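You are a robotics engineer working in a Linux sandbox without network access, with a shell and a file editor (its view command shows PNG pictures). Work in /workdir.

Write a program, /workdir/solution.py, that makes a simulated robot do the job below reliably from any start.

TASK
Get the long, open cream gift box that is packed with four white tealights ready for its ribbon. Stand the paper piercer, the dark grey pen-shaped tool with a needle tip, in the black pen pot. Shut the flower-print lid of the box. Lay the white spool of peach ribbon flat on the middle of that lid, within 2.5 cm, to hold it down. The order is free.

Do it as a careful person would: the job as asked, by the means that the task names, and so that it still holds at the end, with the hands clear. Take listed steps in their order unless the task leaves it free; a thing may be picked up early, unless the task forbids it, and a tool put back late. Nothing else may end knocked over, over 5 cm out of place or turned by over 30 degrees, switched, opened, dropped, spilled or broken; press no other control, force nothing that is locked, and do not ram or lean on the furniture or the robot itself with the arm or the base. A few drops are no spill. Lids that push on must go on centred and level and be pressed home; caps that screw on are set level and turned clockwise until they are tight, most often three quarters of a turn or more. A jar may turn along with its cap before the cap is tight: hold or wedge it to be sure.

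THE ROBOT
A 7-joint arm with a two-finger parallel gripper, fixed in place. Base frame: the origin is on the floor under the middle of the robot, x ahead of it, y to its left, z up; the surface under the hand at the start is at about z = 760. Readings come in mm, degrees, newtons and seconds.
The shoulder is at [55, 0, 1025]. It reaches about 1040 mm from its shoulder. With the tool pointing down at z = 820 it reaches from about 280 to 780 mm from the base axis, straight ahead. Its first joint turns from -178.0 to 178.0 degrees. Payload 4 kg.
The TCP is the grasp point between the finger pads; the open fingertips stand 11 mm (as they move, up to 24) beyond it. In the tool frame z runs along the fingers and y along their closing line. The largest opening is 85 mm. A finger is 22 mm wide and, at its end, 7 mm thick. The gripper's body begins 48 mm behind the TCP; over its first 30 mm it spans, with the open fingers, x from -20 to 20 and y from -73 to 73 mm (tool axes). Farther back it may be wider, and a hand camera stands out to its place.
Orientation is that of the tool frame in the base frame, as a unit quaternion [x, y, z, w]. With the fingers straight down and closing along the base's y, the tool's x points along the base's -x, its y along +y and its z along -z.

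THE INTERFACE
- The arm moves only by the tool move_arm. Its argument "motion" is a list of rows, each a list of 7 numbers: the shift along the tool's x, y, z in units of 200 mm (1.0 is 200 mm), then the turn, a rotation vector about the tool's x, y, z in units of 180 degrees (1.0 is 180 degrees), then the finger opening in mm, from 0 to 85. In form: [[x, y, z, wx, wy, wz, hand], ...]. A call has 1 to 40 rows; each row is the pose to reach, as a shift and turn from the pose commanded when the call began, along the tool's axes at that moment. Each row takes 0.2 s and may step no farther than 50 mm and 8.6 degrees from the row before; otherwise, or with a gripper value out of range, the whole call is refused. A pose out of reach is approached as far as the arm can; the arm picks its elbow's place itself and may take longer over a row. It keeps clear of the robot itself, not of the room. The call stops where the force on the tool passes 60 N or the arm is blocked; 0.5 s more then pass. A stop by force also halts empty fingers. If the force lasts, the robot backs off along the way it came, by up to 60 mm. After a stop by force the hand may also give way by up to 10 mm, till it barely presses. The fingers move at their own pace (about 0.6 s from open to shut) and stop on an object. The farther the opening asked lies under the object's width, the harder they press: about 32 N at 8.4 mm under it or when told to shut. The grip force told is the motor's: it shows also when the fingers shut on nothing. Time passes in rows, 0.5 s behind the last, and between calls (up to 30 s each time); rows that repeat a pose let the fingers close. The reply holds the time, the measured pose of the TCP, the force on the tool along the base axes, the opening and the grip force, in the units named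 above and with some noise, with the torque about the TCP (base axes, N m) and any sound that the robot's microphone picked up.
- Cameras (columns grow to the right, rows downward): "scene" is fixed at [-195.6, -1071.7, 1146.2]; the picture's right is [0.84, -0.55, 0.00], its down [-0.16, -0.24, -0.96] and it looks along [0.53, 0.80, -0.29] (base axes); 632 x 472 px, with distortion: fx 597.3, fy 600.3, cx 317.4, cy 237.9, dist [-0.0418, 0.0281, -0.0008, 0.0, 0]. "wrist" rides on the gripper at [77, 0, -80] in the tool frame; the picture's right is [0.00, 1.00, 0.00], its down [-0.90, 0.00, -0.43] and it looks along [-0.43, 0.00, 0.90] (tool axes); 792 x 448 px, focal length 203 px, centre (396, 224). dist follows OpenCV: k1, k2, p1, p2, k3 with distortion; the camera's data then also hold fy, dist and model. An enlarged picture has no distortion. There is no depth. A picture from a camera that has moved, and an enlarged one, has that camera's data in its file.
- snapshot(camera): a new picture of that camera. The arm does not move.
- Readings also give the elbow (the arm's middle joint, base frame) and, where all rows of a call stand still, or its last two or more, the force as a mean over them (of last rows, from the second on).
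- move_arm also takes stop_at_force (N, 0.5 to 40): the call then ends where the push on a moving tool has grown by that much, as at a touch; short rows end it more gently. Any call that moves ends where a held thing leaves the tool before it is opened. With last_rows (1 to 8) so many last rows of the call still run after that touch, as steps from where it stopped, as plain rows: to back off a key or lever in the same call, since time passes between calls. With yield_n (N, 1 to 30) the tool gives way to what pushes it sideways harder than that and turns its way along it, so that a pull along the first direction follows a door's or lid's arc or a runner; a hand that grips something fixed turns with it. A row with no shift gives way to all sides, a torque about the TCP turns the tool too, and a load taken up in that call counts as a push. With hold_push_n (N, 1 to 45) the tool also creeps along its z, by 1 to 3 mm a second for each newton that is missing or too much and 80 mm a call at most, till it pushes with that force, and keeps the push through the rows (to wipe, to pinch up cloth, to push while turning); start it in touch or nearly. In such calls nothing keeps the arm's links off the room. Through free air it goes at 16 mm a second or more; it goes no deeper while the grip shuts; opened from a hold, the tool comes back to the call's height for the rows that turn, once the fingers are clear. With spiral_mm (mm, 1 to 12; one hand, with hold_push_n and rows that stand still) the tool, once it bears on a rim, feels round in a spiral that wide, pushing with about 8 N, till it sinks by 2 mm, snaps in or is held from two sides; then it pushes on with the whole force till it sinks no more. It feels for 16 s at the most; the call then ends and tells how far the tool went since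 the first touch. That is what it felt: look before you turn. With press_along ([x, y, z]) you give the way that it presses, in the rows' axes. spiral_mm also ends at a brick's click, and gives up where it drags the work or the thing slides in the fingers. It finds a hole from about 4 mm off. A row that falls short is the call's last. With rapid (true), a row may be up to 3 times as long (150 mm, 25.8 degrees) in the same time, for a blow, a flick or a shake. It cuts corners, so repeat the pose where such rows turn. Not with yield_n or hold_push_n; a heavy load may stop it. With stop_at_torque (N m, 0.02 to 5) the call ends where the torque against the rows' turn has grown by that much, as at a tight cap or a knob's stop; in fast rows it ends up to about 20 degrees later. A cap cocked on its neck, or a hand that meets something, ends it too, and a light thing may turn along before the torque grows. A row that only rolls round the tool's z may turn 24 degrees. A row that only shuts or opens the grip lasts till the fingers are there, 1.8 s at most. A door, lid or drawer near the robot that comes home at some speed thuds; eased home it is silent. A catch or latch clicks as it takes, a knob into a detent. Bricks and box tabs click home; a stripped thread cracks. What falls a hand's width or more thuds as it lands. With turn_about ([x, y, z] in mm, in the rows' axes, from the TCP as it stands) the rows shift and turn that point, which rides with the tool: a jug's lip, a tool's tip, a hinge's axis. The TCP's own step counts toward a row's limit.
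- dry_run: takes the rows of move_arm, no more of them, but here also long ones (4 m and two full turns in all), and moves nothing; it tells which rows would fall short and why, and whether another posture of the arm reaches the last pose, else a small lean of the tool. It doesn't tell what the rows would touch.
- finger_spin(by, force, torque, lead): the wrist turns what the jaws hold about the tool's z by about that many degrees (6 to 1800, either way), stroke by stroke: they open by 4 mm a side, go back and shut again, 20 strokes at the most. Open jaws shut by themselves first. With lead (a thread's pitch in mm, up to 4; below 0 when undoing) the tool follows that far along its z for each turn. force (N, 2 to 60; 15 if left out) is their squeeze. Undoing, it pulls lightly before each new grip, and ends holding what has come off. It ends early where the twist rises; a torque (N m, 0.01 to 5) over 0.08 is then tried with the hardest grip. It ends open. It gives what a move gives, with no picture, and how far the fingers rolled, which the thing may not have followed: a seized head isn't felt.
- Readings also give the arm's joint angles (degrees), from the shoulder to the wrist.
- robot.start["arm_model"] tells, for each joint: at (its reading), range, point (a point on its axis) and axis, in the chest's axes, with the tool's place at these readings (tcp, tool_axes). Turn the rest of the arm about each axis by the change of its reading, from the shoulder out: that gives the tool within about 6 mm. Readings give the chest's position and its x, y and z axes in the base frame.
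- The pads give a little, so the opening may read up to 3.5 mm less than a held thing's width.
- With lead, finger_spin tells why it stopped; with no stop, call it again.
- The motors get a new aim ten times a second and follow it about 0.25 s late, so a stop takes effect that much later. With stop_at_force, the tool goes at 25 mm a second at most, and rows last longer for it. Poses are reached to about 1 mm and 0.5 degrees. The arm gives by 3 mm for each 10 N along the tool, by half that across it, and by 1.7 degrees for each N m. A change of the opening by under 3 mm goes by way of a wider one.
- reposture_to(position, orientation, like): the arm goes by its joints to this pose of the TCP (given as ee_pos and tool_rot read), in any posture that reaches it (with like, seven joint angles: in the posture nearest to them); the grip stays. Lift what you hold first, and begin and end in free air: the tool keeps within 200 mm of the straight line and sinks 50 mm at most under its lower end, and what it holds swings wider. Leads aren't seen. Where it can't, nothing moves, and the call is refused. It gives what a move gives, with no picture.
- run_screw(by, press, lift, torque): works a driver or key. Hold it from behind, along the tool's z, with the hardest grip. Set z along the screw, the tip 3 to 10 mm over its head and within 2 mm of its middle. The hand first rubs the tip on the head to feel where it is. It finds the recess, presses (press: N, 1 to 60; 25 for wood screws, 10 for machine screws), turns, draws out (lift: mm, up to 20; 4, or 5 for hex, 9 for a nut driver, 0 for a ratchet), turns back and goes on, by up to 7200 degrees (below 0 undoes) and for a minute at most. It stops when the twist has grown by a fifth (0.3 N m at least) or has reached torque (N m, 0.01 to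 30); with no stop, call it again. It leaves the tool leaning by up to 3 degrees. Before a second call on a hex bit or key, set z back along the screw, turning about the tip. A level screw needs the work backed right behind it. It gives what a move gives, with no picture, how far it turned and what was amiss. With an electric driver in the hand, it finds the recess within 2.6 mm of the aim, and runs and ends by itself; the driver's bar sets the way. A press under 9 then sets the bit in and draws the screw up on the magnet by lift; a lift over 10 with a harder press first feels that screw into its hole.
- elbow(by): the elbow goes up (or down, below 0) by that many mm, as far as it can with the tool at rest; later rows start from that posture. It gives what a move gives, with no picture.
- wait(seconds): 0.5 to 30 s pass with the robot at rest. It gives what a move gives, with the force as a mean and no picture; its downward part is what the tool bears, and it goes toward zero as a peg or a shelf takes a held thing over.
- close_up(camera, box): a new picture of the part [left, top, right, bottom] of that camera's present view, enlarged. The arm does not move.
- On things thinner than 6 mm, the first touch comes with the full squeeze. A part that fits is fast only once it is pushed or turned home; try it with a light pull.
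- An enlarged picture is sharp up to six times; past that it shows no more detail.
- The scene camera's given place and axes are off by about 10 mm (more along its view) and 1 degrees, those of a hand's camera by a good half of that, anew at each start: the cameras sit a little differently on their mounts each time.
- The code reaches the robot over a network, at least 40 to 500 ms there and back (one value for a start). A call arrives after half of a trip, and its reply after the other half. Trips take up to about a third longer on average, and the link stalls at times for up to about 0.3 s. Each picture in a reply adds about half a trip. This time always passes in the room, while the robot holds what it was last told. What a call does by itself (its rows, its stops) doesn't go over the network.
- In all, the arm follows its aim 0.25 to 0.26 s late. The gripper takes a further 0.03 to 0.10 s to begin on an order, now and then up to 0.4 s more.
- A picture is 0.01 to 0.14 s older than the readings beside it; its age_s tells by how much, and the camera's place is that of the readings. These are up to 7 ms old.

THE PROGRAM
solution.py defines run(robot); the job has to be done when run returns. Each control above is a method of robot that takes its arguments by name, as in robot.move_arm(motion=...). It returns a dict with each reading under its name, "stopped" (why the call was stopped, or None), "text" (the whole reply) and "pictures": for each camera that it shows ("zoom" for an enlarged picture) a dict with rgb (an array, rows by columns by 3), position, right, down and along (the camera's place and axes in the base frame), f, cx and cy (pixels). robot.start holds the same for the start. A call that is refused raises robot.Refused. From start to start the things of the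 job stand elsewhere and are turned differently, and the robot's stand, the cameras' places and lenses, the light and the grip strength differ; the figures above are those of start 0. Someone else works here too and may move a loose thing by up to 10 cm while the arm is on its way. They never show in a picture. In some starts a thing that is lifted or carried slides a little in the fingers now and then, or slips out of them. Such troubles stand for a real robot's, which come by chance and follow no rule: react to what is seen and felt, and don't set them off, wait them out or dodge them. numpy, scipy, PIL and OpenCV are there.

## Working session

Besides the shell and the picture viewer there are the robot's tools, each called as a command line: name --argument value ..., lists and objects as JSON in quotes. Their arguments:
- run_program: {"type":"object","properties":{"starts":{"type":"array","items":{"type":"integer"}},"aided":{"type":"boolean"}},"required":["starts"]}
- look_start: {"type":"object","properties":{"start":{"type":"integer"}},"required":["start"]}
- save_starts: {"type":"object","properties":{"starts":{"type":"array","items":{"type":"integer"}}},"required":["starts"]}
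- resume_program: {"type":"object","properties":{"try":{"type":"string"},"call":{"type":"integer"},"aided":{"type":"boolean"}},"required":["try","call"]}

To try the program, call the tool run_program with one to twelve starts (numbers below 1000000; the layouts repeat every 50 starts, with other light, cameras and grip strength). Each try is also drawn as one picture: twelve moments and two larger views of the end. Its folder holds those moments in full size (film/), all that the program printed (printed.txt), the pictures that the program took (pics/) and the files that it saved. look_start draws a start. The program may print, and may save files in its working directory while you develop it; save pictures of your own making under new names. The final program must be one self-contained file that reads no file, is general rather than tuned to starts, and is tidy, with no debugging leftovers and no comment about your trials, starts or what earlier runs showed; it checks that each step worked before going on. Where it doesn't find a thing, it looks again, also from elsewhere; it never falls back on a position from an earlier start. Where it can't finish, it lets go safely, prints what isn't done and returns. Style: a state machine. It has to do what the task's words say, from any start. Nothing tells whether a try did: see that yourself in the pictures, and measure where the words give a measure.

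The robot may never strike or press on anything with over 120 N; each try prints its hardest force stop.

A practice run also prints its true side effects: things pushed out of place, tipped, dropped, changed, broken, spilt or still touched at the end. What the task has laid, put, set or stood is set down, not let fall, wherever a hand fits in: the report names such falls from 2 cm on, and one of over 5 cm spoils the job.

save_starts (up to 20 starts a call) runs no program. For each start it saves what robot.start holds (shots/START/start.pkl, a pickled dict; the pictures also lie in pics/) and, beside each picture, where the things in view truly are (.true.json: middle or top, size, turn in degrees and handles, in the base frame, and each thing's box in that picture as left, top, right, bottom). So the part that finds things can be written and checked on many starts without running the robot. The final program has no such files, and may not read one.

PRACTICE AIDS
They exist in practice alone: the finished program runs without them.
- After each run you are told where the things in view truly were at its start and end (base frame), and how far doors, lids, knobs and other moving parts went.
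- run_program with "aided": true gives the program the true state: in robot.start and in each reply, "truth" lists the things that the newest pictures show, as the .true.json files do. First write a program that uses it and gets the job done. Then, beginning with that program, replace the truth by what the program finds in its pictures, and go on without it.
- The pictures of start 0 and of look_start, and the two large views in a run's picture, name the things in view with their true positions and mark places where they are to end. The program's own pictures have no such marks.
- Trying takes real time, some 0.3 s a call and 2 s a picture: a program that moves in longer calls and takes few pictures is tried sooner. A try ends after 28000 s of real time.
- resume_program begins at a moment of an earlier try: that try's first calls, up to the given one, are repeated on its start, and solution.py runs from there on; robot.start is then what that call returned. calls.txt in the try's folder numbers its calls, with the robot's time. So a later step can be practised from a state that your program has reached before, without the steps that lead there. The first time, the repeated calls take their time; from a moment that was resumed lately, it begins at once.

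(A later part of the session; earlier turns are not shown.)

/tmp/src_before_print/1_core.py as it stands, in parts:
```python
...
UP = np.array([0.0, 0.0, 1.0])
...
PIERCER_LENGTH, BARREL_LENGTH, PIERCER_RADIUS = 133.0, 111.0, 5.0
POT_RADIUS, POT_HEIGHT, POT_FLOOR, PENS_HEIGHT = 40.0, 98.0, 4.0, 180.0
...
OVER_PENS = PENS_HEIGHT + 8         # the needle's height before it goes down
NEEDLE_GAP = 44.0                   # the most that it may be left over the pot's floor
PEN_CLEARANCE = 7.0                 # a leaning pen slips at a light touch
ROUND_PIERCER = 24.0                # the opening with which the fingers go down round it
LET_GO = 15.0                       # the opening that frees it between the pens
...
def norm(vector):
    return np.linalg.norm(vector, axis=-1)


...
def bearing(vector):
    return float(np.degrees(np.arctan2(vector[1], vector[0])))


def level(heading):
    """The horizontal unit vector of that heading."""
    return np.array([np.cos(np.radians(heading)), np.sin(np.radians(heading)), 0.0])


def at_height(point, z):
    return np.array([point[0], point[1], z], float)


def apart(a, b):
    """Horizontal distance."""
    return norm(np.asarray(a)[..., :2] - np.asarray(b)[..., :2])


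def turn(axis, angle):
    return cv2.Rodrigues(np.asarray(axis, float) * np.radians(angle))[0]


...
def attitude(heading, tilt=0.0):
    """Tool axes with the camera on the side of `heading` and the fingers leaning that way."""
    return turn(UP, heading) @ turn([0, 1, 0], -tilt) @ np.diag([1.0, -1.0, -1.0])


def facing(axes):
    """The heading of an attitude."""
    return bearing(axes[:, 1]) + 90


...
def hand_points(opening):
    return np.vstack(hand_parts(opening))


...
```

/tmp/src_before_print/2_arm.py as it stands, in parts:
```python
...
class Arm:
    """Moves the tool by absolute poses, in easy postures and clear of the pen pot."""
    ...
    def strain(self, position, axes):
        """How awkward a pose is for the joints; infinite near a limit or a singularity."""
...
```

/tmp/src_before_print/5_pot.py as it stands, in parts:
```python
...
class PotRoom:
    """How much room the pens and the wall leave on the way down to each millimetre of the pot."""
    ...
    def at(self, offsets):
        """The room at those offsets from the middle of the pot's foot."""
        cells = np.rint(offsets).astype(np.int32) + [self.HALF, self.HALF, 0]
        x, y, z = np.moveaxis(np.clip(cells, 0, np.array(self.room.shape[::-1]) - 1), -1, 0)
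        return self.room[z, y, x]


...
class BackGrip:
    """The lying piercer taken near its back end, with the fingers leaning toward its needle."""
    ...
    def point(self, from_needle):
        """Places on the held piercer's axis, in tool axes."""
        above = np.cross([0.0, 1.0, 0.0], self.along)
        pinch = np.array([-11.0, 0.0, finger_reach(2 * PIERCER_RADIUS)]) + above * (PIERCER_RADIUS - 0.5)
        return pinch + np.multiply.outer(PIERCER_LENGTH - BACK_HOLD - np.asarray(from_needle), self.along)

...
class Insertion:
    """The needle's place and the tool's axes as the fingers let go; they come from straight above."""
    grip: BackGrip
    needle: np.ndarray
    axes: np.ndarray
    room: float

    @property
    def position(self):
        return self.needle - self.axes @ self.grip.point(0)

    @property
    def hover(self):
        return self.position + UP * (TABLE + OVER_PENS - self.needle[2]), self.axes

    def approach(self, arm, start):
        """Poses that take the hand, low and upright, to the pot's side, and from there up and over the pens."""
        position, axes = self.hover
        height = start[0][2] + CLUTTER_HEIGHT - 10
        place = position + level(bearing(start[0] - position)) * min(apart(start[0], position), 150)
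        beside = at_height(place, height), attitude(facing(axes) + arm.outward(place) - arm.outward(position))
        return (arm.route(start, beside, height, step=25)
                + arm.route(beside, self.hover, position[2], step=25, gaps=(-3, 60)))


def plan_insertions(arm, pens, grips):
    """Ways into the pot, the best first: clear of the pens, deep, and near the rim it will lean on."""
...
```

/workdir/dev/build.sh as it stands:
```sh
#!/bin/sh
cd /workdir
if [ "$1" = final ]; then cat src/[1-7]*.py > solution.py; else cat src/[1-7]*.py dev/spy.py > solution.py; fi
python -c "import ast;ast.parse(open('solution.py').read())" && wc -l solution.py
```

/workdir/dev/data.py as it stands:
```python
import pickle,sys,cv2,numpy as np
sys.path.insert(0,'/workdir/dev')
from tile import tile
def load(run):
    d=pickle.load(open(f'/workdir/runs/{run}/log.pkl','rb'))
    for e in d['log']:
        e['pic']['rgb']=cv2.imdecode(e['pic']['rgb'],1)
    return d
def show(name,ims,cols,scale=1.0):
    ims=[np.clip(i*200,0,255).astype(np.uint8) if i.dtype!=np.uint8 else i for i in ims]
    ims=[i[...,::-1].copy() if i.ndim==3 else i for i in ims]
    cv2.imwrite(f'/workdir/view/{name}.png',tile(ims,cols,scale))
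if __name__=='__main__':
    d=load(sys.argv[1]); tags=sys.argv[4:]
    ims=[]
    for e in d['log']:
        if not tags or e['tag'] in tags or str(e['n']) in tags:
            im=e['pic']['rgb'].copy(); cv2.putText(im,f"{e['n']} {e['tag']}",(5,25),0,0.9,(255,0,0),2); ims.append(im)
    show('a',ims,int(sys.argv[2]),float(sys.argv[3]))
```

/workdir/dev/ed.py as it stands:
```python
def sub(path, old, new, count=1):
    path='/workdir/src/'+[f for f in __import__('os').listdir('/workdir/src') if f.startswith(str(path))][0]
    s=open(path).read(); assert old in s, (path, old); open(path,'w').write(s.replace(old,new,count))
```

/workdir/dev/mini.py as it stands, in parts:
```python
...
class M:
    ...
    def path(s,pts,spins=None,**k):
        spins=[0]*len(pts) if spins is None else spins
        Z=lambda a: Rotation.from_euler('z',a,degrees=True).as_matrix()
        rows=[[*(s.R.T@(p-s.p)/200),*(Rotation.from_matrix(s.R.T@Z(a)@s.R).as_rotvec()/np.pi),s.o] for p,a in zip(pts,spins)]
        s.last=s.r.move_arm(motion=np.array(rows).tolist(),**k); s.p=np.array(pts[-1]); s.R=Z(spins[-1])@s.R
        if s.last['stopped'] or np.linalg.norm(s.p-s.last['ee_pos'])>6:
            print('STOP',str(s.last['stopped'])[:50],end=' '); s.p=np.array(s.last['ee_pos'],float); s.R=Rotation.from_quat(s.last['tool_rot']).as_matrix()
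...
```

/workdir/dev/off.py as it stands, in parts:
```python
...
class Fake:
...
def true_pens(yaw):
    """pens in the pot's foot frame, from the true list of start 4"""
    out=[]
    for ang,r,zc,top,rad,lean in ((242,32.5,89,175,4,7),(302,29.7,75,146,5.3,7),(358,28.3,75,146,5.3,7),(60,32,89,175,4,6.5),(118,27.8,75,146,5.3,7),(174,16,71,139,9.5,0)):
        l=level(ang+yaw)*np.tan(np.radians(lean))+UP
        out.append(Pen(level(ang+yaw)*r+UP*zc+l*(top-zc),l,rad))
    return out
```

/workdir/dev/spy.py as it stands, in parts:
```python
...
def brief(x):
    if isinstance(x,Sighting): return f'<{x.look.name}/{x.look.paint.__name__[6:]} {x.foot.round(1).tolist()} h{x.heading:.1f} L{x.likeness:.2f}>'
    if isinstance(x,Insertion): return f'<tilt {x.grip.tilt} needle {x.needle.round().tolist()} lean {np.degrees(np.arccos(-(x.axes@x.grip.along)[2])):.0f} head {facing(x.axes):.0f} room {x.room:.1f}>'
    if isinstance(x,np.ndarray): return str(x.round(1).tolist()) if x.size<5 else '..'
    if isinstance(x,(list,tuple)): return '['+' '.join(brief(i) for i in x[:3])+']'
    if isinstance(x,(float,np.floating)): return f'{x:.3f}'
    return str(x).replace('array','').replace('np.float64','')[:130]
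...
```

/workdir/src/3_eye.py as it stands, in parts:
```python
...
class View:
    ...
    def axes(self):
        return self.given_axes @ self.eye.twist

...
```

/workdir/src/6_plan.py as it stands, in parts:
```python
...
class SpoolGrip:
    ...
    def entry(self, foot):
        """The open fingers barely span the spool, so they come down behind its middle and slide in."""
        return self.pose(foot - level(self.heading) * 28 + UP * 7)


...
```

```bash
cd /workdir && cat > dev/poteval.py <<'EOF'
import sys; sys.path.insert(0,'/workdir/dev')
from off import *
D=pickle.load(open('/tmp/potset.pkl','rb'))
def P(p,z): return p.top+np.multiply.outer(np.minimum(z-p.top[2],0),p.lean)
def prad(s): return np.interp(s,[0,21,22,45],[0.5,0.5,3,5])
def judge(plan,true):
    """true hand room, true landing room (all, low part), final lean"""
    pot,yaw=true; pens=true_pens(yaw); R=PotRoom(pot,pens)
    hand=hand_points(LET_GO); hand=hand[hand[:,2]>-85]
    g=plan.grip; st=np.arange(0,133,4.)
    hr=R.at((hand-g.point(0))@plan.axes.T+plan.needle-pot).min()
    pr=(R.at((g.point(st)-g.point(0))@plan.axes.T+plan.needle-pot)-prad(st)).min()
    up=-(plan.axes@g.along); lean=np.degrees(np.arccos(up[2]))
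    if lean<0.5: return hr,pr,np.nan,np.nan,np.nan,lean
    u=at_height(up,0); u/=norm(u); n=at_height(plan.needle-pot,4); b=n@u
    run=-b+np.sqrt(b*b-n[0]**2-n[1]**2+33.5**2); fin=np.degrees(np.arctan(run/94))
    pts=np.array([n+np.outer(st,u*np.sin(np.radians(a))+UP*np.cos(np.radians(a))) for a in np.linspace(lean,fin,6)])
    cl=np.min([apart(pts,P(p,pts[...,2]))-p.radius-prad(st) for p in pens],axis=0)
    return hr,pr,cl.min(),cl[:,st<80].min(),fin,lean
if __name__=='__main__':
    import time
    rows=[]
    step=int(sys.argv[1]) if len(sys.argv)>1 else 1
    for run,d in list(D.items())[::step]:
        arm=Arm(Fake(d['start'])); arm.pot=d['pot']; t=time.process_time()
        plans=plan_insertions(arm,PotRoom(d['pot'],[Pen(*p) for p in d['pens']]),(BackGrip(60),BackGrip(50)))
        p=plans[0]; j=judge(p,d['true']); rows.append([*j,p.needle[2]-764,arm.strain(p.position,p.axes)])
        print(f"{run:14s} tilt {p.grip.tilt} head {facing(p.axes):4.0f} r {apart(p.needle,d['pot']):4.1f} gap {p.needle[2]-764:.0f} room {p.room:4.1f} | hand {j[0]:4.1f} rod {j[1]:4.1f} land {j[2]:5.1f} low {j[3]:5.1f} final {j[4]:4.1f} lean {j[5]:.0f} strain {rows[-1][-1]:.1f} {time.process_time()-t:.1f}s",flush=True)
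    rows=np.array(rows); print('hand rod land low final lean gap strain'); print('mean',np.nanmean(rows,0)); print('p10',np.nanpercentile(rows,10,axis=0)); print('min',np.nanmin(rows,0))
EOF
python dev/poteval.py
```

```text
045_start52    tilt 50 head   80 r  6.7 gap 41 room  6.6 | hand  6.4 rod  7.8 land   nan low   nan final  nan lean 0 strain 1.0 5.1s
045_start53    tilt 60 head  150 r 15.0 gap 41 room  7.1 | hand 10.1 rod  9.2 land   1.4 low   1.4 final 12.0 lean 3 strain 1.6 6.3s
045_start54    tilt 60 head  150 r 15.0 gap 41 room  6.9 | hand  9.4 rod  7.2 land  -2.2 low  -2.2 final 11.5 lean 3 strain 1.4 9.7s
045_start55    tilt 60 head    0 r 15.0 gap 41 room  7.8 | hand  7.4 rod  5.0 land  -2.2 low  -2.2 final 10.3 lean 3 strain 0.3 9.7s
045_start56    tilt 60 head    0 r 13.4 gap 41 room  6.9 | hand  7.8 rod  4.4 land  -6.4 low  -6.4 final 11.9 lean 3 strain 0.4 9.5s
045_start57    tilt 60 head  190 r 15.0 gap 41 room  7.1 | hand  8.3 rod  6.7 land   1.4 low   1.4 final 11.2 lean 3 strain 0.4 8.4s
045_start58    tilt 60 head  210 r 12.7 gap 41 room  7.0 | hand  5.1 rod  7.3 land  -0.8 low  -0.8 final 12.5 lean 3 strain 0.4 8.5s
045_start59    tilt 60 head   70 r 13.4 gap 41 room  7.1 | hand  7.2 rod  4.7 land  -7.3 low  -6.8 final 12.0 lean 6 strain 1.0 5.7s
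045_start60    tilt 60 head   80 r 12.4 gap 41 room  7.0 | hand  8.8 rod  4.9 land  -3.4 low  -3.4 final 12.7 lean 3 strain 1.9 7.5s
045_start63    tilt 60 head  210 r 15.0 gap 41 room  7.2 | hand  9.4 rod  8.2 land  -2.1 low  -2.1 final 12.3 lean 3 strain 0.3 8.7s
046_start61    tilt 60 head  150 r 13.4 gap 41 room  6.9 | hand  8.5 rod  4.6 land  -1.4 low  -1.4 final 11.3 lean 3 strain 0.7 8.1s
046_start62    tilt 60 head  -10 r 10.8 gap 37 room  7.1 | hand  7.6 rod  7.7 land  -4.6 low  -4.6 final 14.1 lean 3 strain 0.4 7.8s
046_start64    tilt 60 head  190 r 13.4 gap 41 room  7.3 | hand  7.5 rod  5.0 land -10.0 low  -9.6 final 11.9 lean 3 strain 0.5 7.1s
046_start65    tilt 60 head   20 r 12.4 gap 37 room  7.1 | hand  6.9 rod  6.8 land  -7.4 low  -7.4 final 13.7 lean 3 strain 0.4 6.9s
046_start66    tilt 60 head   30 r 13.4 gap 41 room  7.3 | hand  6.7 rod  5.7 land  -4.7 low  -4.5 final 12.3 lean 6 strain 0.9 6.2s
046_start67    tilt 60 head  200 r 12.7 gap 41 room  7.5 | hand  8.6 rod  3.6 land  -6.8 low  -6.4 final 12.0 lean 6 strain 0.3 7.0s
046_start68    tilt 50 head  180 r 12.4 gap 41 room  7.3 | hand  8.2 rod  5.6 land  -3.8 low  -3.8 final 13.0 lean 3 strain 0.7 7.1s
046_start69    tilt 60 head  150 r 13.4 gap 37 room  7.5 | hand  6.5 rod  5.4 land  -5.3 low  -5.1 final 12.7 lean 6 strain 1.6 8.3s
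046_start70    tilt 60 head  170 r 15.0 gap 41 room  7.1 | hand  8.3 rod  6.1 land  -2.3 low  -2.3 final 11.1 lean 3 strain 0.6 9.7s
047_start113   tilt 60 head  210 r 15.0 gap 37 room  7.1 | hand  8.0 rod  6.0 land  -2.4 low  -2.4 final 11.2 lean 3 strain 0.3 10.4s
047_start64    tilt 60 head  190 r 13.4 gap 41 room  7.5 | hand  8.1 rod  4.8 land  -9.2 low  -9.1 final 12.0 lean 3 strain 0.5 8.7s
047_start71    tilt 60 head   50 r 12.7 gap 41 room  7.1 | hand  8.3 rod  6.8 land  -0.7 low  -0.7 final 12.0 lean 3 strain 0.6 8.4s
047_start72    tilt 60 head   80 r 13.4 gap 41 room  7.5 | hand  9.4 rod  5.8 land  -1.4 low  -1.4 final 11.7 lean 3 strain 1.1 6.1s
047_start73    tilt 60 head   80 r 12.0 gap 41 room  8.3 | hand  6.5 rod  8.5 land   1.7 low   1.7 final 12.7 lean 3 strain 1.0 8.8s
047_start74    tilt 60 head   90 r 12.0 gap 41 room  6.4 | hand  4.2 rod  5.9 land  -0.9 low  -0.9 final 11.9 lean 6 strain 1.5 6.1s
047_start75    tilt 60 head  170 r 15.0 gap 41 room  7.8 | hand  8.4 rod  7.3 land  -0.2 low  -0.2 final 11.5 lean 3 strain 0.6 9.0s
047_start76    tilt 60 head   10 r 15.0 gap 41 room  7.7 | hand  7.6 rod  6.4 land  -0.6 low  -0.6 final 10.0 lean 3 strain 0.5 8.7s
047_start77    tilt 60 head  -10 r 10.8 gap 41 room  7.2 | hand  7.4 rod  7.7 land  -5.1 low  -4.5 final 14.7 lean 6 strain 0.2 10.9s
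047_start78    tilt 60 head   40 r 15.0 gap 41 room  6.9 | hand  5.6 rod  7.3 land   2.2 low   2.2 final 10.1 lean 3 strain 0.5 9.1s
049_start100   tilt 60 head  210 r 13.4 gap 41 room  7.9 | hand  9.7 rod  6.8 land   0.1 low   0.1 final 12.3 lean 3 strain 0.3 10.6s
049_start101   tilt 60 head  170 r 12.4 gap 41 room  6.9 | hand  8.1 rod  5.7 land  -1.4 low  -1.4 final 12.1 lean 3 strain 0.6 9.8s
049_start102   tilt 60 head  110 r 12.4 gap 41 room  7.3 | hand  6.7 rod  6.2 land  -6.6 low  -5.6 final 17.2 lean 3 strain 1.8 5.1s
049_start103   tilt 60 head   70 r 13.4 gap 41 room  7.0 | hand  7.8 rod  6.1 land  -1.8 low  -1.8 final 11.9 lean 3 strain 0.8 6.8s
049_start105   tilt 60 head  190 r 15.0 gap 41 room  6.8 | hand  8.2 rod  7.7 land  -3.0 low  -1.4 final 13.1 lean 3 strain 0.4 10.1s
049_start107   tilt 60 head  190 r 15.0 gap 41 room  7.0 | hand  8.7 rod  6.2 land  -0.2 low  -0.2 final 11.5 lean 3 strain 0.4 9.1s
049_start109   tilt 60 head   70 r 13.4 gap 41 room  7.5 | hand  6.5 rod  3.5 land  -7.0 low  -6.7 final 11.4 lean 6 strain 1.0 6.5s
049_start121   tilt 60 head   60 r  9.5 gap 41 room  6.8 | hand  6.6 rod  5.7 land  -6.7 low  -6.7 final 15.0 lean 6 strain 0.7 8.7s
049_start123   tilt 60 head   80 r 12.0 gap 41 room  7.3 | hand  7.0 rod  9.4 land   2.0 low   2.0 final 12.9 lean 3 strain 1.0 8.1s
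049_start79    tilt 60 head  250 r 12.4 gap 41 room  7.5 | hand  7.5 rod  7.6 land  -0.3 low  -0.3 final 12.9 lean 3 strain 0.1 9.8s
050_start104   tilt 60 head  150 r 15.0 gap 41 room  7.1 | hand  8.7 rod  6.2 land  -1.0 low  -1.0 final 10.4 lean 3 strain 1.4 9.9s
050_start106   tilt 60 head  -20 r 10.8 gap 37 room  6.9 | hand  6.3 rod  6.0 land  -8.3 low  -7.8 final 14.0 lean 6 strain 0.2 10.3s
050_start108   tilt 60 head  210 r  9.5 gap 41 room  7.2 | hand  7.1 rod  5.9 land  -5.8 low  -5.8 final 14.6 lean 6 strain 0.4 9.7s
050_start155   tilt 60 head  -10 r 12.4 gap 37 room  7.1 | hand  7.4 rod  7.9 land   3.3 low   3.3 final 12.4 lean 3 strain 0.3 9.8s
050_start157   tilt 60 head  190 r 15.0 gap 41 room  7.0 | hand  8.3 rod  6.8 land   1.0 low   1.0 final 11.3 lean 3 strain 0.4 9.0s
050_start159   tilt 60 head   70 r 13.4 gap 41 room  6.7 | hand  7.2 rod  5.2 land  -6.8 low  -6.4 final 12.3 lean 6 strain 1.0 5.8s
052_start38    tilt 60 head   60 r 15.0 gap 41 room  7.3 | hand  9.6 rod  7.0 land  -2.0 low  -2.0 final 11.2 lean 3 strain 0.8 6.2s
052_start88    tilt 60 head   50 r 15.0 gap 41 room  6.8 | hand  7.2 rod  6.2 land  -0.9 low  -0.9 final 10.8 lean 3 strain 0.8 6.7s
hand rod land low final lean gap strain
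mean [ 7.67  6.36 -2.82 -2.69 12.25  3.64 40.49  0.72]
p10 [ 6.42  4.74 -7.19 -6.79 10.95  3.   37.    0.29]
min [ 4.21  3.49 -9.96 -9.59 10.03  0.   37.    0.14]
```

```bash
cd /workdir && cp src/5_pot.py dev/5_pot_051.py && python - <<'EOF'
import sys; sys.path.insert(0,'dev')
from ed import sub
sub(5,'''    lean: np.ndarray    # its run for each mm of height
    radius: float
''','''    lean: np.ndarray    # its run for each mm of height
    radius: float

    def gap(self, points):
        rise = points[..., 2] - self.top[2]
        beside = apart(points, self.top + np.multiply.outer(np.minimum(rise, 0), self.lean))
        return np.hypot(beside, np.maximum(rise + 0.6 * self.radius, 0)) - self.radius
''')
sub(5,'''        self.pot = pot
        flat''','''        self.pot, self.pens = pot, pens
        flat''')
sub(5,'''            for pen in pens:
                over = z - (pen.top[2] - 0.6 * pen.radius)
                beside = apart(flat, pen.top + pen.lean * min(z - pen.top[2], 0))
                room = np.minimum(room, np.hypot(beside, max(over, 0)) - pen.radius)
            self.room[z] = room
''','''            self.room[z] = np.min([room, *(pen.gap(flat + UP * z) for pen in pens)], axis=0)
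''')
sub(5,'''        return self.room[z, y, x]
''','''        return self.room[z, y, x]

    def landing(self, spots, toward):
        """The room that the pens leave a piercer which lands under those spots and tips that way to the rim."""
        feet = spots * [1, 1, 0] + UP * POT_FLOOR
        ahead = feet @ toward
        to_rim = np.sqrt(ahead ** 2 - apart(feet, 0 * UP) ** 2 + (POT_RADIUS - PIERCER_RADIUS) ** 2) - ahead
        leans = UP + np.multiply.outer(np.outer(to_rim / POT_HEIGHT, [0.3, 0.65, 1.0]), toward)
        stations = np.arange(5.0, PIERCER_LENGTH, 20.0)
        swept = feet[:, None, None] + leans[:, :, None] * stations[:, None]
        gaps = [pen.gap(swept) - piercer_radius(stations) for pen in self.pens]
        return np.min(gaps, axis=(0, 2, 3), initial=20) if gaps else np.full(len(spots), 20.0)
''')
sub(5,'''class PotRoom:''','''def piercer_radius(from_needle):
    return np.interp(from_needle, [0, 21, 22, 45], [0.5, 0.5, 3, PIERCER_RADIUS])


class PotRoom:''')
sub(5,"np.interp(stations, [0, 21, 22, 45], [0.5, 0.5, 3, 5]) - 2","piercer_radius(stations) - 2")
sub(5,"(0, 3, 6, 10)):","(3, 6, 10)):")
sub(5,'''        toward_rim = -spots @ level(heading) if lean > 0 else -norm(spots[:, :2])
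        merit = np.minimum(room, PEN_CLEARANCE) - 0.05 * spots[:, 2] + 0.06 * toward_rim - 0.2 * strain
''','''        tipping = -level(heading)
        merit = (np.minimum(room, PEN_CLEARANCE) + 0.5 * np.minimum(pens.landing(spots, tipping), 4)
                 - 0.05 * spots[:, 2] + 0.06 * spots @ tipping - 0.2 * strain)
''')
EOF
python dev/poteval.py
```

```text
045_start52    tilt 60 head  150 r 13.4 gap 41 room  5.0 | hand  3.2 rod  9.9 land   3.5 low   4.7 final 25.6 lean 3 strain 1.5 7.8s
045_start53    tilt 50 head   80 r  9.5 gap 41 room  7.8 | hand  9.2 rod  9.7 land   1.0 low   1.0 final 14.3 lean 3 strain 0.9 7.6s
045_start54    tilt 60 head   70 r  9.5 gap 41 room  8.0 | hand  9.6 rod 10.2 land   1.7 low   1.7 final 14.6 lean 3 strain 1.3 11.9s
045_start55    tilt 60 head  210 r 12.7 gap 41 room  7.5 | hand  4.8 rod  8.4 land   1.6 low   1.6 final 13.5 lean 6 strain 0.3 11.3s
045_start56    tilt 60 head   10 r  9.5 gap 41 room  6.7 | hand 10.4 rod  7.4 land  -0.7 low  -0.7 final 13.5 lean 3 strain 0.5 10.9s
045_start57    tilt 60 head  190 r  9.0 gap 41 room  8.0 | hand  9.1 rod  8.8 land   1.4 low   1.4 final 14.6 lean 6 strain 0.3 11.3s
045_start58    tilt 60 head  220 r 15.0 gap 41 room  6.5 | hand  5.7 rod  8.3 land   3.2 low   3.2 final 11.2 lean 3 strain 0.3 11.7s
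045_start59    tilt 50 head   60 r 10.8 gap 41 room  5.2 | hand  8.2 rod  9.3 land   1.3 low   1.3 final 14.1 lean 6 strain 0.8 8.5s
045_start60    tilt 60 head  140 r 15.0 gap 41 room  6.0 | hand  6.2 rod  7.4 land   3.2 low   3.2 final 11.0 lean 3 strain 1.0 10.0s
045_start63    tilt 60 head  190 r 13.4 gap 41 room  6.9 | hand  8.1 rod 10.6 land   3.6 low   3.6 final 13.4 lean 3 strain 0.5 12.1s
046_start61    tilt 60 head  190 r 12.7 gap 41 room  7.0 | hand  4.8 rod  9.1 land   3.8 low   3.8 final 12.8 lean 3 strain 0.5 11.2s
046_start62    tilt 60 head   60 r 13.4 gap 41 room  7.7 | hand  9.4 rod 10.1 land   2.4 low   2.4 final 12.6 lean 3 strain 1.6 10.1s
046_start64    tilt 60 head  210 r 10.8 gap 41 room  7.1 | hand  4.7 rod  5.4 land   0.8 low   0.8 final 13.5 lean 10 strain 0.4 10.5s
046_start65    tilt 60 head   90 r 15.0 gap 41 room  7.8 | hand  6.6 rod  8.3 land   3.6 low   3.6 final 11.5 lean 3 strain 1.9 10.6s
046_start66    tilt 50 head   20 r  9.0 gap 41 room  6.8 | hand  8.8 rod  8.9 land   2.9 low   2.9 final 15.0 lean 6 strain 0.7 10.7s
046_start67    tilt 60 head  230 r  6.7 gap 41 room  7.9 | hand  6.4 rod  5.7 land  -1.1 low  -1.1 final 15.3 lean 10 strain 0.2 13.4s
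046_start68    tilt 60 head  180 r 12.4 gap 41 room  7.2 | hand  8.4 rod  8.4 land   1.6 low   1.6 final 13.0 lean 3 strain 0.7 10.9s
046_start69    tilt 60 head  110 r  8.5 gap 37 room  7.5 | hand  6.3 rod 11.1 land   4.2 low   4.2 final 15.6 lean 6 strain 1.7 11.0s
046_start70    tilt 60 head  150 r 12.4 gap 41 room  7.6 | hand  7.4 rod  9.3 land   3.0 low   3.0 final 12.6 lean 3 strain 1.0 13.0s
047_start113   tilt 60 head  190 r 13.4 gap 41 room  7.4 | hand  5.9 rod  9.3 land   3.5 low   3.5 final 12.3 lean 3 strain 0.5 13.2s
047_start64    tilt 60 head  220 r  4.2 gap 41 room  7.9 | hand  8.2 rod  9.9 land   0.4 low   0.4 final 17.0 lean 6 strain 0.4 11.5s
047_start71    tilt 60 head  110 r 13.4 gap 41 room  6.7 | hand  7.0 rod  7.6 land   2.2 low   2.2 final 11.9 lean 3 strain 2.0 9.1s
047_start72    tilt 60 head  140 r 13.4 gap 41 room  6.7 | hand  5.7 rod  8.6 land   2.5 low   2.5 final 11.6 lean 3 strain 1.9 6.5s
047_start73    tilt 60 head   30 r 10.8 gap 41 room  7.5 | hand 10.5 rod  8.2 land   0.3 low   0.3 final 13.8 lean 3 strain 0.4 8.8s
047_start74    tilt 60 head   80 r 12.4 gap 41 room  4.8 | hand  8.3 rod  8.1 land   3.7 low   3.7 final 11.7 lean 3 strain 1.2 7.7s
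047_start75    tilt 60 head  160 r 12.4 gap 41 room  7.6 | hand  9.0 rod  8.5 land   2.6 low   2.6 final 12.9 lean 3 strain 0.7 10.7s
047_start76    tilt 50 head   10 r  9.5 gap 41 room  7.0 | hand  7.6 rod  8.7 land   1.9 low   1.9 final 13.7 lean 6 strain 0.5 11.4s
047_start77    tilt 60 head   40 r 12.4 gap 41 room  5.9 | hand  7.8 rod  7.9 land   0.9 low   0.9 final 13.1 lean 6 strain 0.5 13.4s
047_start78    tilt 60 head   40 r 15.0 gap 41 room  6.9 | hand  5.6 rod  7.3 land   2.2 low   2.2 final 10.1 lean 3 strain 0.5 11.5s
049_start100   tilt 60 head  210 r  9.5 gap 41 room  7.5 | hand  9.2 rod  8.9 land   1.4 low   1.4 final 14.7 lean 6 strain 0.3 13.5s
049_start101   tilt 60 head  220 r  8.5 gap 41 room  6.4 | hand  5.9 rod  8.7 land   2.5 low   2.5 final 14.1 lean 6 strain 0.2 12.8s
049_start102   tilt 60 head  150 r 13.4 gap 41 room  6.1 | hand  5.9 rod  9.2 land   2.7 low   2.7 final 24.3 lean 3 strain 1.5 8.5s
049_start103   tilt 60 head  140 r 15.0 gap 41 room  6.1 | hand  6.5 rod  8.4 land   2.6 low   2.6 final 11.1 lean 3 strain 1.9 8.5s
049_start105   tilt 60 head  220 r  4.2 gap 41 room  6.3 | hand  5.3 rod  5.6 land   4.2 low   4.2 final 17.7 lean 10 strain 0.2 13.2s
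049_start107   tilt 60 head  190 r 12.0 gap 41 room  8.4 | hand 10.2 rod  8.5 land   0.4 low   0.4 final 13.2 lean 3 strain 0.4 12.5s
049_start109   tilt 50 head   60 r 10.8 gap 41 room  6.3 | hand  7.5 rod  9.1 land   1.4 low   1.4 final 13.4 lean 6 strain 0.8 9.2s
049_start121   tilt 60 head  110 r 13.4 gap 41 room  6.3 | hand  7.4 rod  7.4 land   1.7 low   1.7 final 11.8 lean 3 strain 2.0 11.3s
049_start123   tilt 60 head   30 r 10.8 gap 41 room  7.3 | hand 10.2 rod  8.9 land   0.4 low   0.4 final 14.1 lean 3 strain 0.4 10.5s
049_start79    tilt 60 head  200 r 12.4 gap 41 room  7.7 | hand  9.8 rod  7.7 land  -0.1 low  -0.1 final 12.7 lean 3 strain 0.4 13.3s
050_start104   tilt 60 head   70 r  9.5 gap 41 room  8.0 | hand 10.4 rod  8.0 land   0.1 low   0.1 final 13.6 lean 3 strain 1.3 12.1s
050_start106   tilt 60 head   10 r  3.0 gap 41 room  7.8 | hand  9.1 rod  8.8 land   1.1 low   1.1 final 17.8 lean 6 strain 0.5 12.1s
050_start108   tilt 60 head  230 r 15.0 gap 41 room  6.7 | hand  7.3 rod  8.5 land   3.3 low   3.3 final 11.5 lean 3 strain 0.3 10.8s
050_start155   tilt 60 head  210 r 10.8 gap 41 room  6.9 | hand  5.3 rod  8.3 land   3.4 low   3.4 final 13.9 lean 6 strain 0.3 11.8s
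050_start157   tilt 60 head  190 r 12.0 gap 41 room  8.3 | hand  9.6 rod  9.0 land   1.6 low   1.6 final 13.0 lean 3 strain 0.4 11.6s
050_start159   tilt 50 head   60 r 10.8 gap 41 room  5.2 | hand  8.2 rod  8.9 land   1.9 low   1.9 final 14.3 lean 6 strain 0.8 8.1s
052_start38    tilt 60 head   50 r 12.7 gap 41 room  7.3 | hand  9.6 rod 10.1 land   1.8 low   1.8 final 12.6 lean 3 strain 0.8 8.3s
052_start88    tilt 50 head   50 r  8.5 gap 41 room  6.2 | hand  7.5 rod 10.5 land   1.4 low   1.4 final 14.6 lean 6 strain 0.7 9.1s
hand rod land low final lean gap strain
mean [ 7.61  8.62  1.98  2.01 13.92  4.4  40.91  0.81]
p10 [ 5.26  7.4   0.37  0.37 11.51  3.   41.    0.27]
min [ 3.19  5.35 -1.06 -1.06 10.12  3.   37.    0.19]
```

```bash
cd /workdir && sed -n '/^@dataclass$/,$p' src/5_pot.py | sed -n '1,18p' && sed -n '/^def piercer_radius/,/^@dataclass(frozen/p' src/5_pot.py && sed -n '/^def plan_insertions/,$p' src/5_pot.py && grep -n "insertion" src/6_plan.py
```

```text
@dataclass
class Pen:
    """A stick in the pot, measured from the middle of the pot's foot."""
    top: np.ndarray
    lean: np.ndarray    # its run for each mm of height
    radius: float

    def gap(self, points):
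        rise = points[..., 2] - self.top[2]
        beside = apart(points, self.top + np.multiply.outer(np.minimum(rise, 0), self.lean))
        return np.hypot(beside, np.maximum(rise + 0.6 * self.radius, 0)) - self.radius


def find_pens(views, pot, cell=1.5):
    """The pens' parts over the rim are sought in columns that fan out as leaning pens do.

    Only a thick pen stands free of the rim. A ballpoint's bright button does not show.
    """
def piercer_radius(from_needle):
    return np.interp(from_needle, [0, 21, 22, 45], [0.5, 0.5, 3, PIERCER_RADIUS])


class PotRoom:
    """How much room the pens and the wall leave on the way down to each millimetre of the pot."""
    HALF, HEIGHT = 90, 220

    def __init__(self, pot, pens):
        self.pot, self.pens = pot, pens
        flat = grid(np.zeros(3), self.HALF, 1).astype(np.float32)
        self.room = np.empty((self.HEIGHT, *flat.shape[:2]), np.float32)
        for z in range(self.HEIGHT):
            room = np.hypot(norm(flat) - POT_RADIUS + 1, max(z - POT_HEIGHT + 2, 0)) - 2
            self.room[z] = np.min([room, *(pen.gap(flat + UP * z) for pen in pens)], axis=0)
        self.room = np.minimum.accumulate(self.room[::-1])[::-1]

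    def at(self, offsets):
        """The room at those offsets from the middle of the pot's foot."""
        cells = np.rint(offsets).astype(np.int32) + [self.HALF, self.HALF, 0]
        x, y, z = np.moveaxis(np.clip(cells, 0, np.array(self.room.shape[::-1]) - 1), -1, 0)
        return self.room[z, y, x]

    def landing(self, spots, toward):
        """The room that the pens leave a piercer which lands under those spots and tips that way to the rim."""
        feet = spots * [1, 1, 0] + UP * POT_FLOOR
        ahead = feet @ toward
        to_rim = np.sqrt(ahead ** 2 - apart(feet, 0 * UP) ** 2 + (POT_RADIUS - PIERCER_RADIUS) ** 2) - ahead
        leans = UP + np.multiply.outer(np.outer(to_rim / POT_HEIGHT, [0.3, 0.65, 1.0]), toward)
        stations = np.arange(5.0, PIERCER_LENGTH, 20.0)
        swept = feet[:, None, None] + leans[:, :, None] * stations[:, None]
        gaps = [pen.gap(swept) - piercer_radius(stations) for pen in self.pens]
        return np.min(gaps, axis=(0, 2, 3), initial=20) if gaps else np.full(len(spots), 20.0)


@dataclass(frozen=True)
def plan_insertions(arm, pens, grips):
    """Ways into the pot, the best first: clear of the pens, deep, and near the rim it will lean on."""
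    hand = hand_points(LET_GO)
    hand = hand[hand[:, 2] > -85]
    stations = np.arange(0.0, PIERCER_LENGTH, 4.0)
    radii = np.concatenate([np.zeros(len(hand)), piercer_radius(stations) - 2])
    gaps = np.arange(NEEDLE_GAP - 3, 0, -4)
    spots = np.array([(x, y, POT_FLOOR + z) for x, y, z in product(range(-15, 16, 3), range(-15, 16, 3), gaps)
                      if np.hypot(x, y) <= 15], np.float32)
    plans = []
    for grip, heading, lean in product(grips, range(0, 360, 10), (3, 6, 10)):
        axes = attitude(heading, grip.tilt - 90 + lean)
        position = pens.pot - axes @ grip.point(0)
        strain = max(arm.strain(position + UP * z, axes) for z in (POT_FLOOR + 15, 100, OVER_PENS))
        if strain == np.inf:
            continue
        offsets = ((np.vstack([hand, grip.point(stations)]) - grip.point(0)) @ axes.T).astype(np.float32)
        near = pens.at(offsets + UP * 15) < 22
        room = (pens.at(offsets[near] + spots[:, None]) - radii[near]).min(axis=1, initial=20)
        tipping = -level(heading)
        merit = (np.minimum(room, PEN_CLEARANCE) + 0.5 * np.minimum(pens.landing(spots, tipping), 4)
                 - 0.05 * spots[:, 2] + 0.06 * spots @ tipping - 0.2 * strain)
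        best = merit.argmax()
        plan = Insertion(grip, pens.pot + spots[best], axes, room[best])
        if arm.strain(*plan.hover) < np.inf:
            plans.append((merit[best], plan))
    return [plan for _, plan in sorted(plans, key=lambda entry: -entry[0])]
65:def back_grip_cost(arm, table, insertion, piercer, margin):
67:    grip = insertion.grip
76:    return cost + max(arm.strain(*pose) for pose in insertion.approach(arm, raising[-1]))
85:def plan_staging(arm, table, insertion, piercer, top_grip):
93:            cost = (arm.strain(*insertion.grip.pose(staged)) + arm.strain(*moved_along(top_grip, piercer, staged))
102:            cost += back_grip_cost(arm, table, insertion, staged, 25)
```

```bash
cd /workdir && python - <<'EOF'
import re
p='src/5_pot.py'; s=open(p).read()
i=s.index('def plan_insertions')
s=s[:i]+'''def plan_landings(pens):
    """The best ways for the freed piercer to tip, each with spots for its needle and their merits.

    It should come to rest on the rim, in a gap: tipping onto a pen would lever its needle away.
    """
    heights = POT_FLOOR + np.arange(NEEDLE_GAP - 3, 0, -4)
    spots = np.array(list(product((6, 9, 12, 15), (-3, 0, 3), heights)))
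    landings = []
    for tipping in range(0, 360, 10):
        needles = spots @ turn(UP, tipping).T
        room = pens.landing(needles, level(tipping))
        landings.append((tipping, needles, 0.5 * np.minimum(room, 4) + 0.06 * spots[:, 0] - 0.05 * spots[:, 2]))
    return sorted(landings, key=lambda landing: -landing[2].max())[:14]


def plan_insertions(arm, pens, grips):
    """Ways into the pot, the best first: clear of the pens, deep, and leaning toward a good landing."""
    hand = hand_points(LET_GO)
    hand = hand[hand[:, 2] > -85]
    stations = np.arange(0.0, PIERCER_LENGTH, 4.0)
    radii = np.concatenate([np.zeros(len(hand)), piercer_radius(stations) - 2])
    plans = []
    for grip, heading, (tipping, needles, merit) in product(grips, range(0, 360, 10), plan_landings(pens)):
        axes = turn(level(tipping + 90), 4) @ attitude(heading, grip.tilt - 90)
        position = pens.pot - axes @ grip.point(0)
        strain = max(arm.strain(position + UP * z, axes) for z in (POT_FLOOR + 15, 100, OVER_PENS))
        if strain == np.inf:
            continue
        offsets = (np.vstack([hand, grip.point(stations)]) - grip.point(0)) @ axes.T
        near = pens.at(offsets + level(tipping) * 10 + UP * 15) < 18
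        room = (pens.at(offsets[near] + needles[:, None]) - radii[near]).min(axis=1, initial=20)
        merit = merit + np.minimum(room, PEN_CLEARANCE) - 0.2 * strain
        plan = Insertion(grip, pens.pot + needles[merit.argmax()], axes)
        if arm.strain(*plan.hover) < np.inf:
            plans.append((merit.max(), plan))
    return [plan for _, plan in sorted(plans, key=lambda entry: -entry[0])]
'''
s=s.replace("    axes: np.ndarray\n    room: float\n","    axes: np.ndarray\n")
s=s.replace('''        gaps = [pen.gap(swept) - piercer_radius(stations) for pen in self.pens]
        return np.min(gaps, axis=(0, 2, 3), initial=20) if gaps else np.full(len(spots), 20.0)
''','''        gaps = np.min([np.full(swept.shape[:-1], 20.0), *(pen.gap(swept) for pen in self.pens)], axis=0)
        return (gaps - piercer_radius(stations)).min(axis=(1, 2))
''')
s=s.replace("apart(feet, 0 * UP) ** 2","norm(feet[:, :2]) ** 2")
open(p,'w').write(s)
for p in ('dev/poteval.py','dev/spy.py'):
    s=open(p).read()
    s=s.replace(" room {p.room:4.1f} |"," tip {(bearing(-(p.axes@p.grip.along))-facing(p.axes))%360:3.0f} |").replace(" room {x.room:.1f}>"," tips {bearing(-(x.axes@x.grip.along)):.0f}>")
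    open(p,'w').write(s)
EOF
grep -n "\.room" src/*.py; python dev/poteval.py
```

```text
src/4_find.py:348:        return np.max(np.maximum(margin - self.room(points), 0) * lowness)
src/5_pot.py:91:        self.room = np.empty((self.HEIGHT, *flat.shape[:2]), np.float32)
src/5_pot.py:94:            self.room[z] = np.min([room, *(pen.gap(flat + UP * z) for pen in pens)], axis=0)
src/5_pot.py:95:        self.room = np.minimum.accumulate(self.room[::-1])[::-1]
src/5_pot.py:100:        x, y, z = np.moveaxis(np.clip(cells, 0, np.array(self.room.shape[::-1]) - 1), -1, 0)
src/5_pot.py:101:        return self.room[z, y, x]
src/6_plan.py:56:    away = max(sides, key=lambda side: table.room(barrel + level(side) * 26).mean())
src/6_plan.py:88:    spots = spots[(table.room(spots) > 50) & (apart(spots, arm.pot) > 150) & (apart(spots, arm.pot) < 480)]
src/6_plan.py:91:        if table.room(spot + np.outer([-190, -130, -65, 80], level(heading))).min() > 35:
src/6_plan.py:94:                    + apart(spot, piercer.foot) / 300 + apart(spot, arm.pot) / 400 - min(table.room(spot), 130) / 100)
045_start52    tilt 60 head   90 r  6.0 gap 41 tip 310 | hand  7.2 rod  8.8 land   0.6 low   0.6 final 16.9 lean 4 strain 1.2 7.3s
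045_start53    tilt 60 head   80 r 12.4 gap 41 tip 170 | hand  7.9 rod  7.5 land   1.4 low   1.4 final 12.7 lean 4 strain 0.9 6.0s
045_start54    tilt 60 head  -30 r  6.7 gap 41 tip 210 | hand  9.3 rod  5.2 land   3.2 low   3.2 final 16.1 lean 4 strain 0.2 6.9s
045_start55    tilt 60 head  200 r 15.0 gap 41 tip 200 | hand  5.5 rod  9.1 land   2.5 low   2.5 final 12.0 lean 4 strain 0.3 7.7s
045_start56    tilt 60 head   60 r 12.4 gap 41 tip 200 | hand  4.1 rod  6.5 land   2.3 low   2.3 final 12.0 lean 4 strain 1.4 6.8s
045_start57    tilt 60 head  190 r 12.4 gap 41 tip 170 | hand  8.9 rod  6.2 land   0.4 low   0.4 final 12.8 lean 4 strain 0.4 7.8s
045_start58    tilt 60 head  220 r 12.4 gap 41 tip 180 | hand  5.5 rod  8.9 land   2.8 low   2.8 final 12.8 lean 4 strain 0.3 7.9s
045_start59    tilt 60 head   60 r 15.3 gap 41 tip 160 | hand  7.9 rod  6.9 land   1.6 low   1.6 final 11.2 lean 4 strain 0.9 7.1s
045_start60    tilt 60 head  140 r 12.4 gap 41 tip 190 | hand  7.1 rod  7.3 land   2.8 low   2.8 final 12.7 lean 4 strain 1.0 7.5s
045_start63    tilt 60 head  200 r 12.0 gap 41 tip 180 | hand  9.5 rod 10.0 land   3.8 low   3.8 final 14.0 lean 4 strain 0.4 7.8s
046_start61    tilt 60 head  190 r  9.5 gap 41 tip 190 | hand  5.5 rod 10.6 land   3.3 low   3.3 final 14.1 lean 4 strain 0.5 7.6s
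046_start62    tilt 60 head   50 r 12.0 gap 41 tip 190 | hand  6.6 rod  9.9 land   3.3 low   3.3 final 13.5 lean 4 strain 1.3 6.9s
046_start64    tilt 60 head    0 r  9.5 gap 41 tip  40 | hand  6.1 rod  7.3 land   0.5 low   0.5 final 13.9 lean 4 strain 0.4 6.9s
046_start65    tilt 60 head   80 r 12.0 gap 41 tip 190 | hand  6.0 rod  9.5 land   3.8 low   3.8 final 13.2 lean 4 strain 1.5 6.9s
046_start66    tilt 60 head   20 r 12.0 gap 41 tip 170 | hand  8.9 rod  9.2 land   3.7 low   3.7 final 13.0 lean 4 strain 0.8 7.2s
046_start67    tilt 60 head  120 r  9.5 gap 41 tip 220 | hand  5.8 rod  8.7 land   3.7 low   3.7 final 13.7 lean 4 strain 1.6 7.8s
046_start68    tilt 60 head  220 r  9.5 gap 41 tip 190 | hand  6.5 rod 11.2 land   3.3 low   3.3 final 14.6 lean 4 strain 0.5 6.9s
046_start69    tilt 60 head  110 r 12.4 gap 41 tip 180 | hand  6.1 rod  9.7 land   3.4 low   3.4 final 13.1 lean 4 strain 1.7 6.9s
046_start70    tilt 60 head  160 r 12.0 gap 41 tip 180 | hand  7.3 rod  8.3 land   3.3 low   3.3 final 12.6 lean 4 strain 0.8 7.6s
047_start113   tilt 60 head  200 r 12.0 gap 41 tip 180 | hand  7.3 rod  9.3 land   3.5 low   3.5 final 12.9 lean 4 strain 0.4 7.0s
047_start64    tilt 60 head    0 r  6.0 gap 41 tip  40 | hand  5.6 rod  9.9 land  -0.1 low  -0.1 final 16.0 lean 4 strain 0.4 7.0s
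047_start71    tilt 60 head  100 r  9.5 gap 41 tip 200 | hand  6.1 rod  8.0 land   1.2 low   1.2 final 14.4 lean 4 strain 1.5 6.9s
047_start72    tilt 60 head  140 r 12.4 gap 41 tip 180 | hand  5.6 rod  8.8 land   2.6 low   2.6 final 12.2 lean 4 strain 1.9 6.4s
047_start73    tilt 60 head   30 r  9.5 gap 41 tip 190 | hand  9.7 rod 10.0 land   0.5 low   0.5 final 14.7 lean 4 strain 0.4 6.9s
047_start74    tilt 60 head   80 r 12.4 gap 41 tip 190 | hand  6.2 rod  9.0 land   2.0 low   2.0 final 11.8 lean 4 strain 1.3 6.6s
047_start75    tilt 60 head  150 r  9.5 gap 41 tip 200 | hand  7.5 rod  8.6 land   1.9 low   1.9 final 14.7 lean 4 strain 0.9 7.5s
047_start76    tilt 60 head   10 r 15.3 gap 41 tip 160 | hand  5.5 rod  5.9 land   1.7 low   1.7 final 10.0 lean 4 strain 0.5 7.5s
047_start77    tilt 60 head  210 r  9.5 gap 41 tip 220 | hand  6.8 rod  8.2 land   2.8 low   2.8 final 14.4 lean 4 strain 0.4 8.4s
047_start78    tilt 60 head  220 r  9.0 gap 41 tip 230 | hand  7.4 rod  6.3 land   3.3 low   3.3 final 15.2 lean 4 strain 0.3 7.2s
049_start100   tilt 60 head  210 r 12.4 gap 41 tip 180 | hand  9.7 rod  8.5 land   1.4 low   1.4 final 13.1 lean 4 strain 0.3 7.9s
049_start101   tilt 60 head  170 r  9.0 gap 41 tip 170 | hand  8.1 rod  8.8 land   1.5 low   1.5 final 14.1 lean 4 strain 0.6 7.6s
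049_start102   tilt 60 head   90 r  6.0 gap 41 tip 310 | hand  6.4 rod 10.4 land  -0.9 low  -0.9 final 15.5 lean 4 strain 1.2 7.3s
049_start103   tilt 60 head  140 r 12.4 gap 41 tip 190 | hand  7.7 rod  8.6 land   2.6 low   2.6 final 12.8 lean 4 strain 2.0 6.8s
049_start105   tilt 60 head  180 r  9.5 gap 41 tip 230 | hand  8.8 rod  5.0 land   4.1 low   4.1 final 15.0 lean 4 strain 0.5 8.7s
049_start107   tilt 60 head  190 r 12.4 gap 41 tip 180 | hand  9.5 rod  7.1 land  -0.5 low  -0.5 final 13.1 lean 4 strain 0.4 7.5s
049_start109   tilt 60 head   60 r 15.3 gap 41 tip 160 | hand  6.6 rod  6.0 land   1.3 low   1.3 final 10.6 lean 4 strain 0.9 6.1s
049_start121   tilt 60 head  100 r  9.5 gap 41 tip 200 | hand  6.7 rod  7.5 land   0.7 low   0.7 final 14.2 lean 4 strain 1.5 7.5s
049_start123   tilt 60 head   30 r  9.0 gap 41 tip 180 | hand 10.1 rod 10.2 land   1.2 low   1.2 final 15.1 lean 4 strain 0.4 7.0s
049_start79    tilt 60 head  200 r 12.4 gap 41 tip 170 | hand  9.4 rod  8.0 land   0.3 low   0.3 final 12.8 lean 4 strain 0.4 7.9s
050_start104   tilt 60 head  -40 r  6.7 gap 41 tip 220 | hand  8.3 rod  7.6 land   2.9 low   2.9 final 16.5 lean 4 strain 0.1 7.3s
050_start106   tilt 60 head  -90 r  9.0 gap 41 tip 220 | hand  9.4 rod  6.8 land   2.8 low   2.8 final 15.3 lean 4 strain 0.1 7.1s
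050_start108   tilt 60 head  220 r 12.4 gap 41 tip 180 | hand  6.7 rod  9.1 land   2.6 low   2.6 final 13.1 lean 4 strain 0.3 8.0s
050_start155   tilt 60 head  210 r 15.3 gap 41 tip 200 | hand  5.8 rod  8.5 land   3.7 low   3.7 final 10.9 lean 4 strain 0.3 7.9s
050_start157   tilt 60 head  190 r 12.4 gap 41 tip 170 | hand  8.9 rod  6.2 land   0.7 low   0.7 final 12.9 lean 4 strain 0.4 7.9s
050_start159   tilt 60 head   60 r 15.3 gap 41 tip 160 | hand  8.0 rod  7.5 land   2.2 low   2.2 final 11.3 lean 4 strain 0.9 6.7s
052_start38    tilt 50 head   50 r 12.4 gap 41 tip 170 | hand  7.6 rod  9.1 land   1.7 low   1.7 final 12.9 lean 4 strain 0.7 6.5s
052_start88    tilt 60 head   50 r 12.4 gap 41 tip 170 | hand  8.0 rod  8.2 land   1.0 low   1.0 final 12.5 lean 4 strain 0.8 7.0s
hand rod land low final lean gap strain
mean [ 7.34  8.26  2.09  2.09 13.47  4.   41.    0.76]
p10 [ 5.55  6.18  0.42  0.42 11.61  4.   41.    0.29]
min [ 4.07  4.96 -0.89 -0.89  9.97  4.   41.    0.11]
```

```bash
cd /workdir && grep -n "PEN_CLEARANCE" src/*.py && sed -i 's/^PEN_CLEARANCE = 7.0/PEN_CLEARANCE = 8.0/' src/1_core.py && python dev/poteval.py | tail -4
```

```text
src/1_core.py:35:PEN_CLEARANCE = 7.0                 # a leaning pen slips at a light touch
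src/5_pot.py:198:        merit = merit + np.minimum(room, PEN_CLEARANCE) - 0.2 * strain
hand rod land low final lean gap strain
mean [ 7.85  8.44  2.04  2.04 13.92  4.   41.    0.8 ]
p10 [ 5.74  6.38  0.44  0.44 11.91  4.   41.    0.35]
min [ 4.07  4.96 -0.89 -0.89 10.55  4.   41.    0.11]
```

```bash
cd /workdir && sh dev/build.sh
```

```text
1936 solution.py
```

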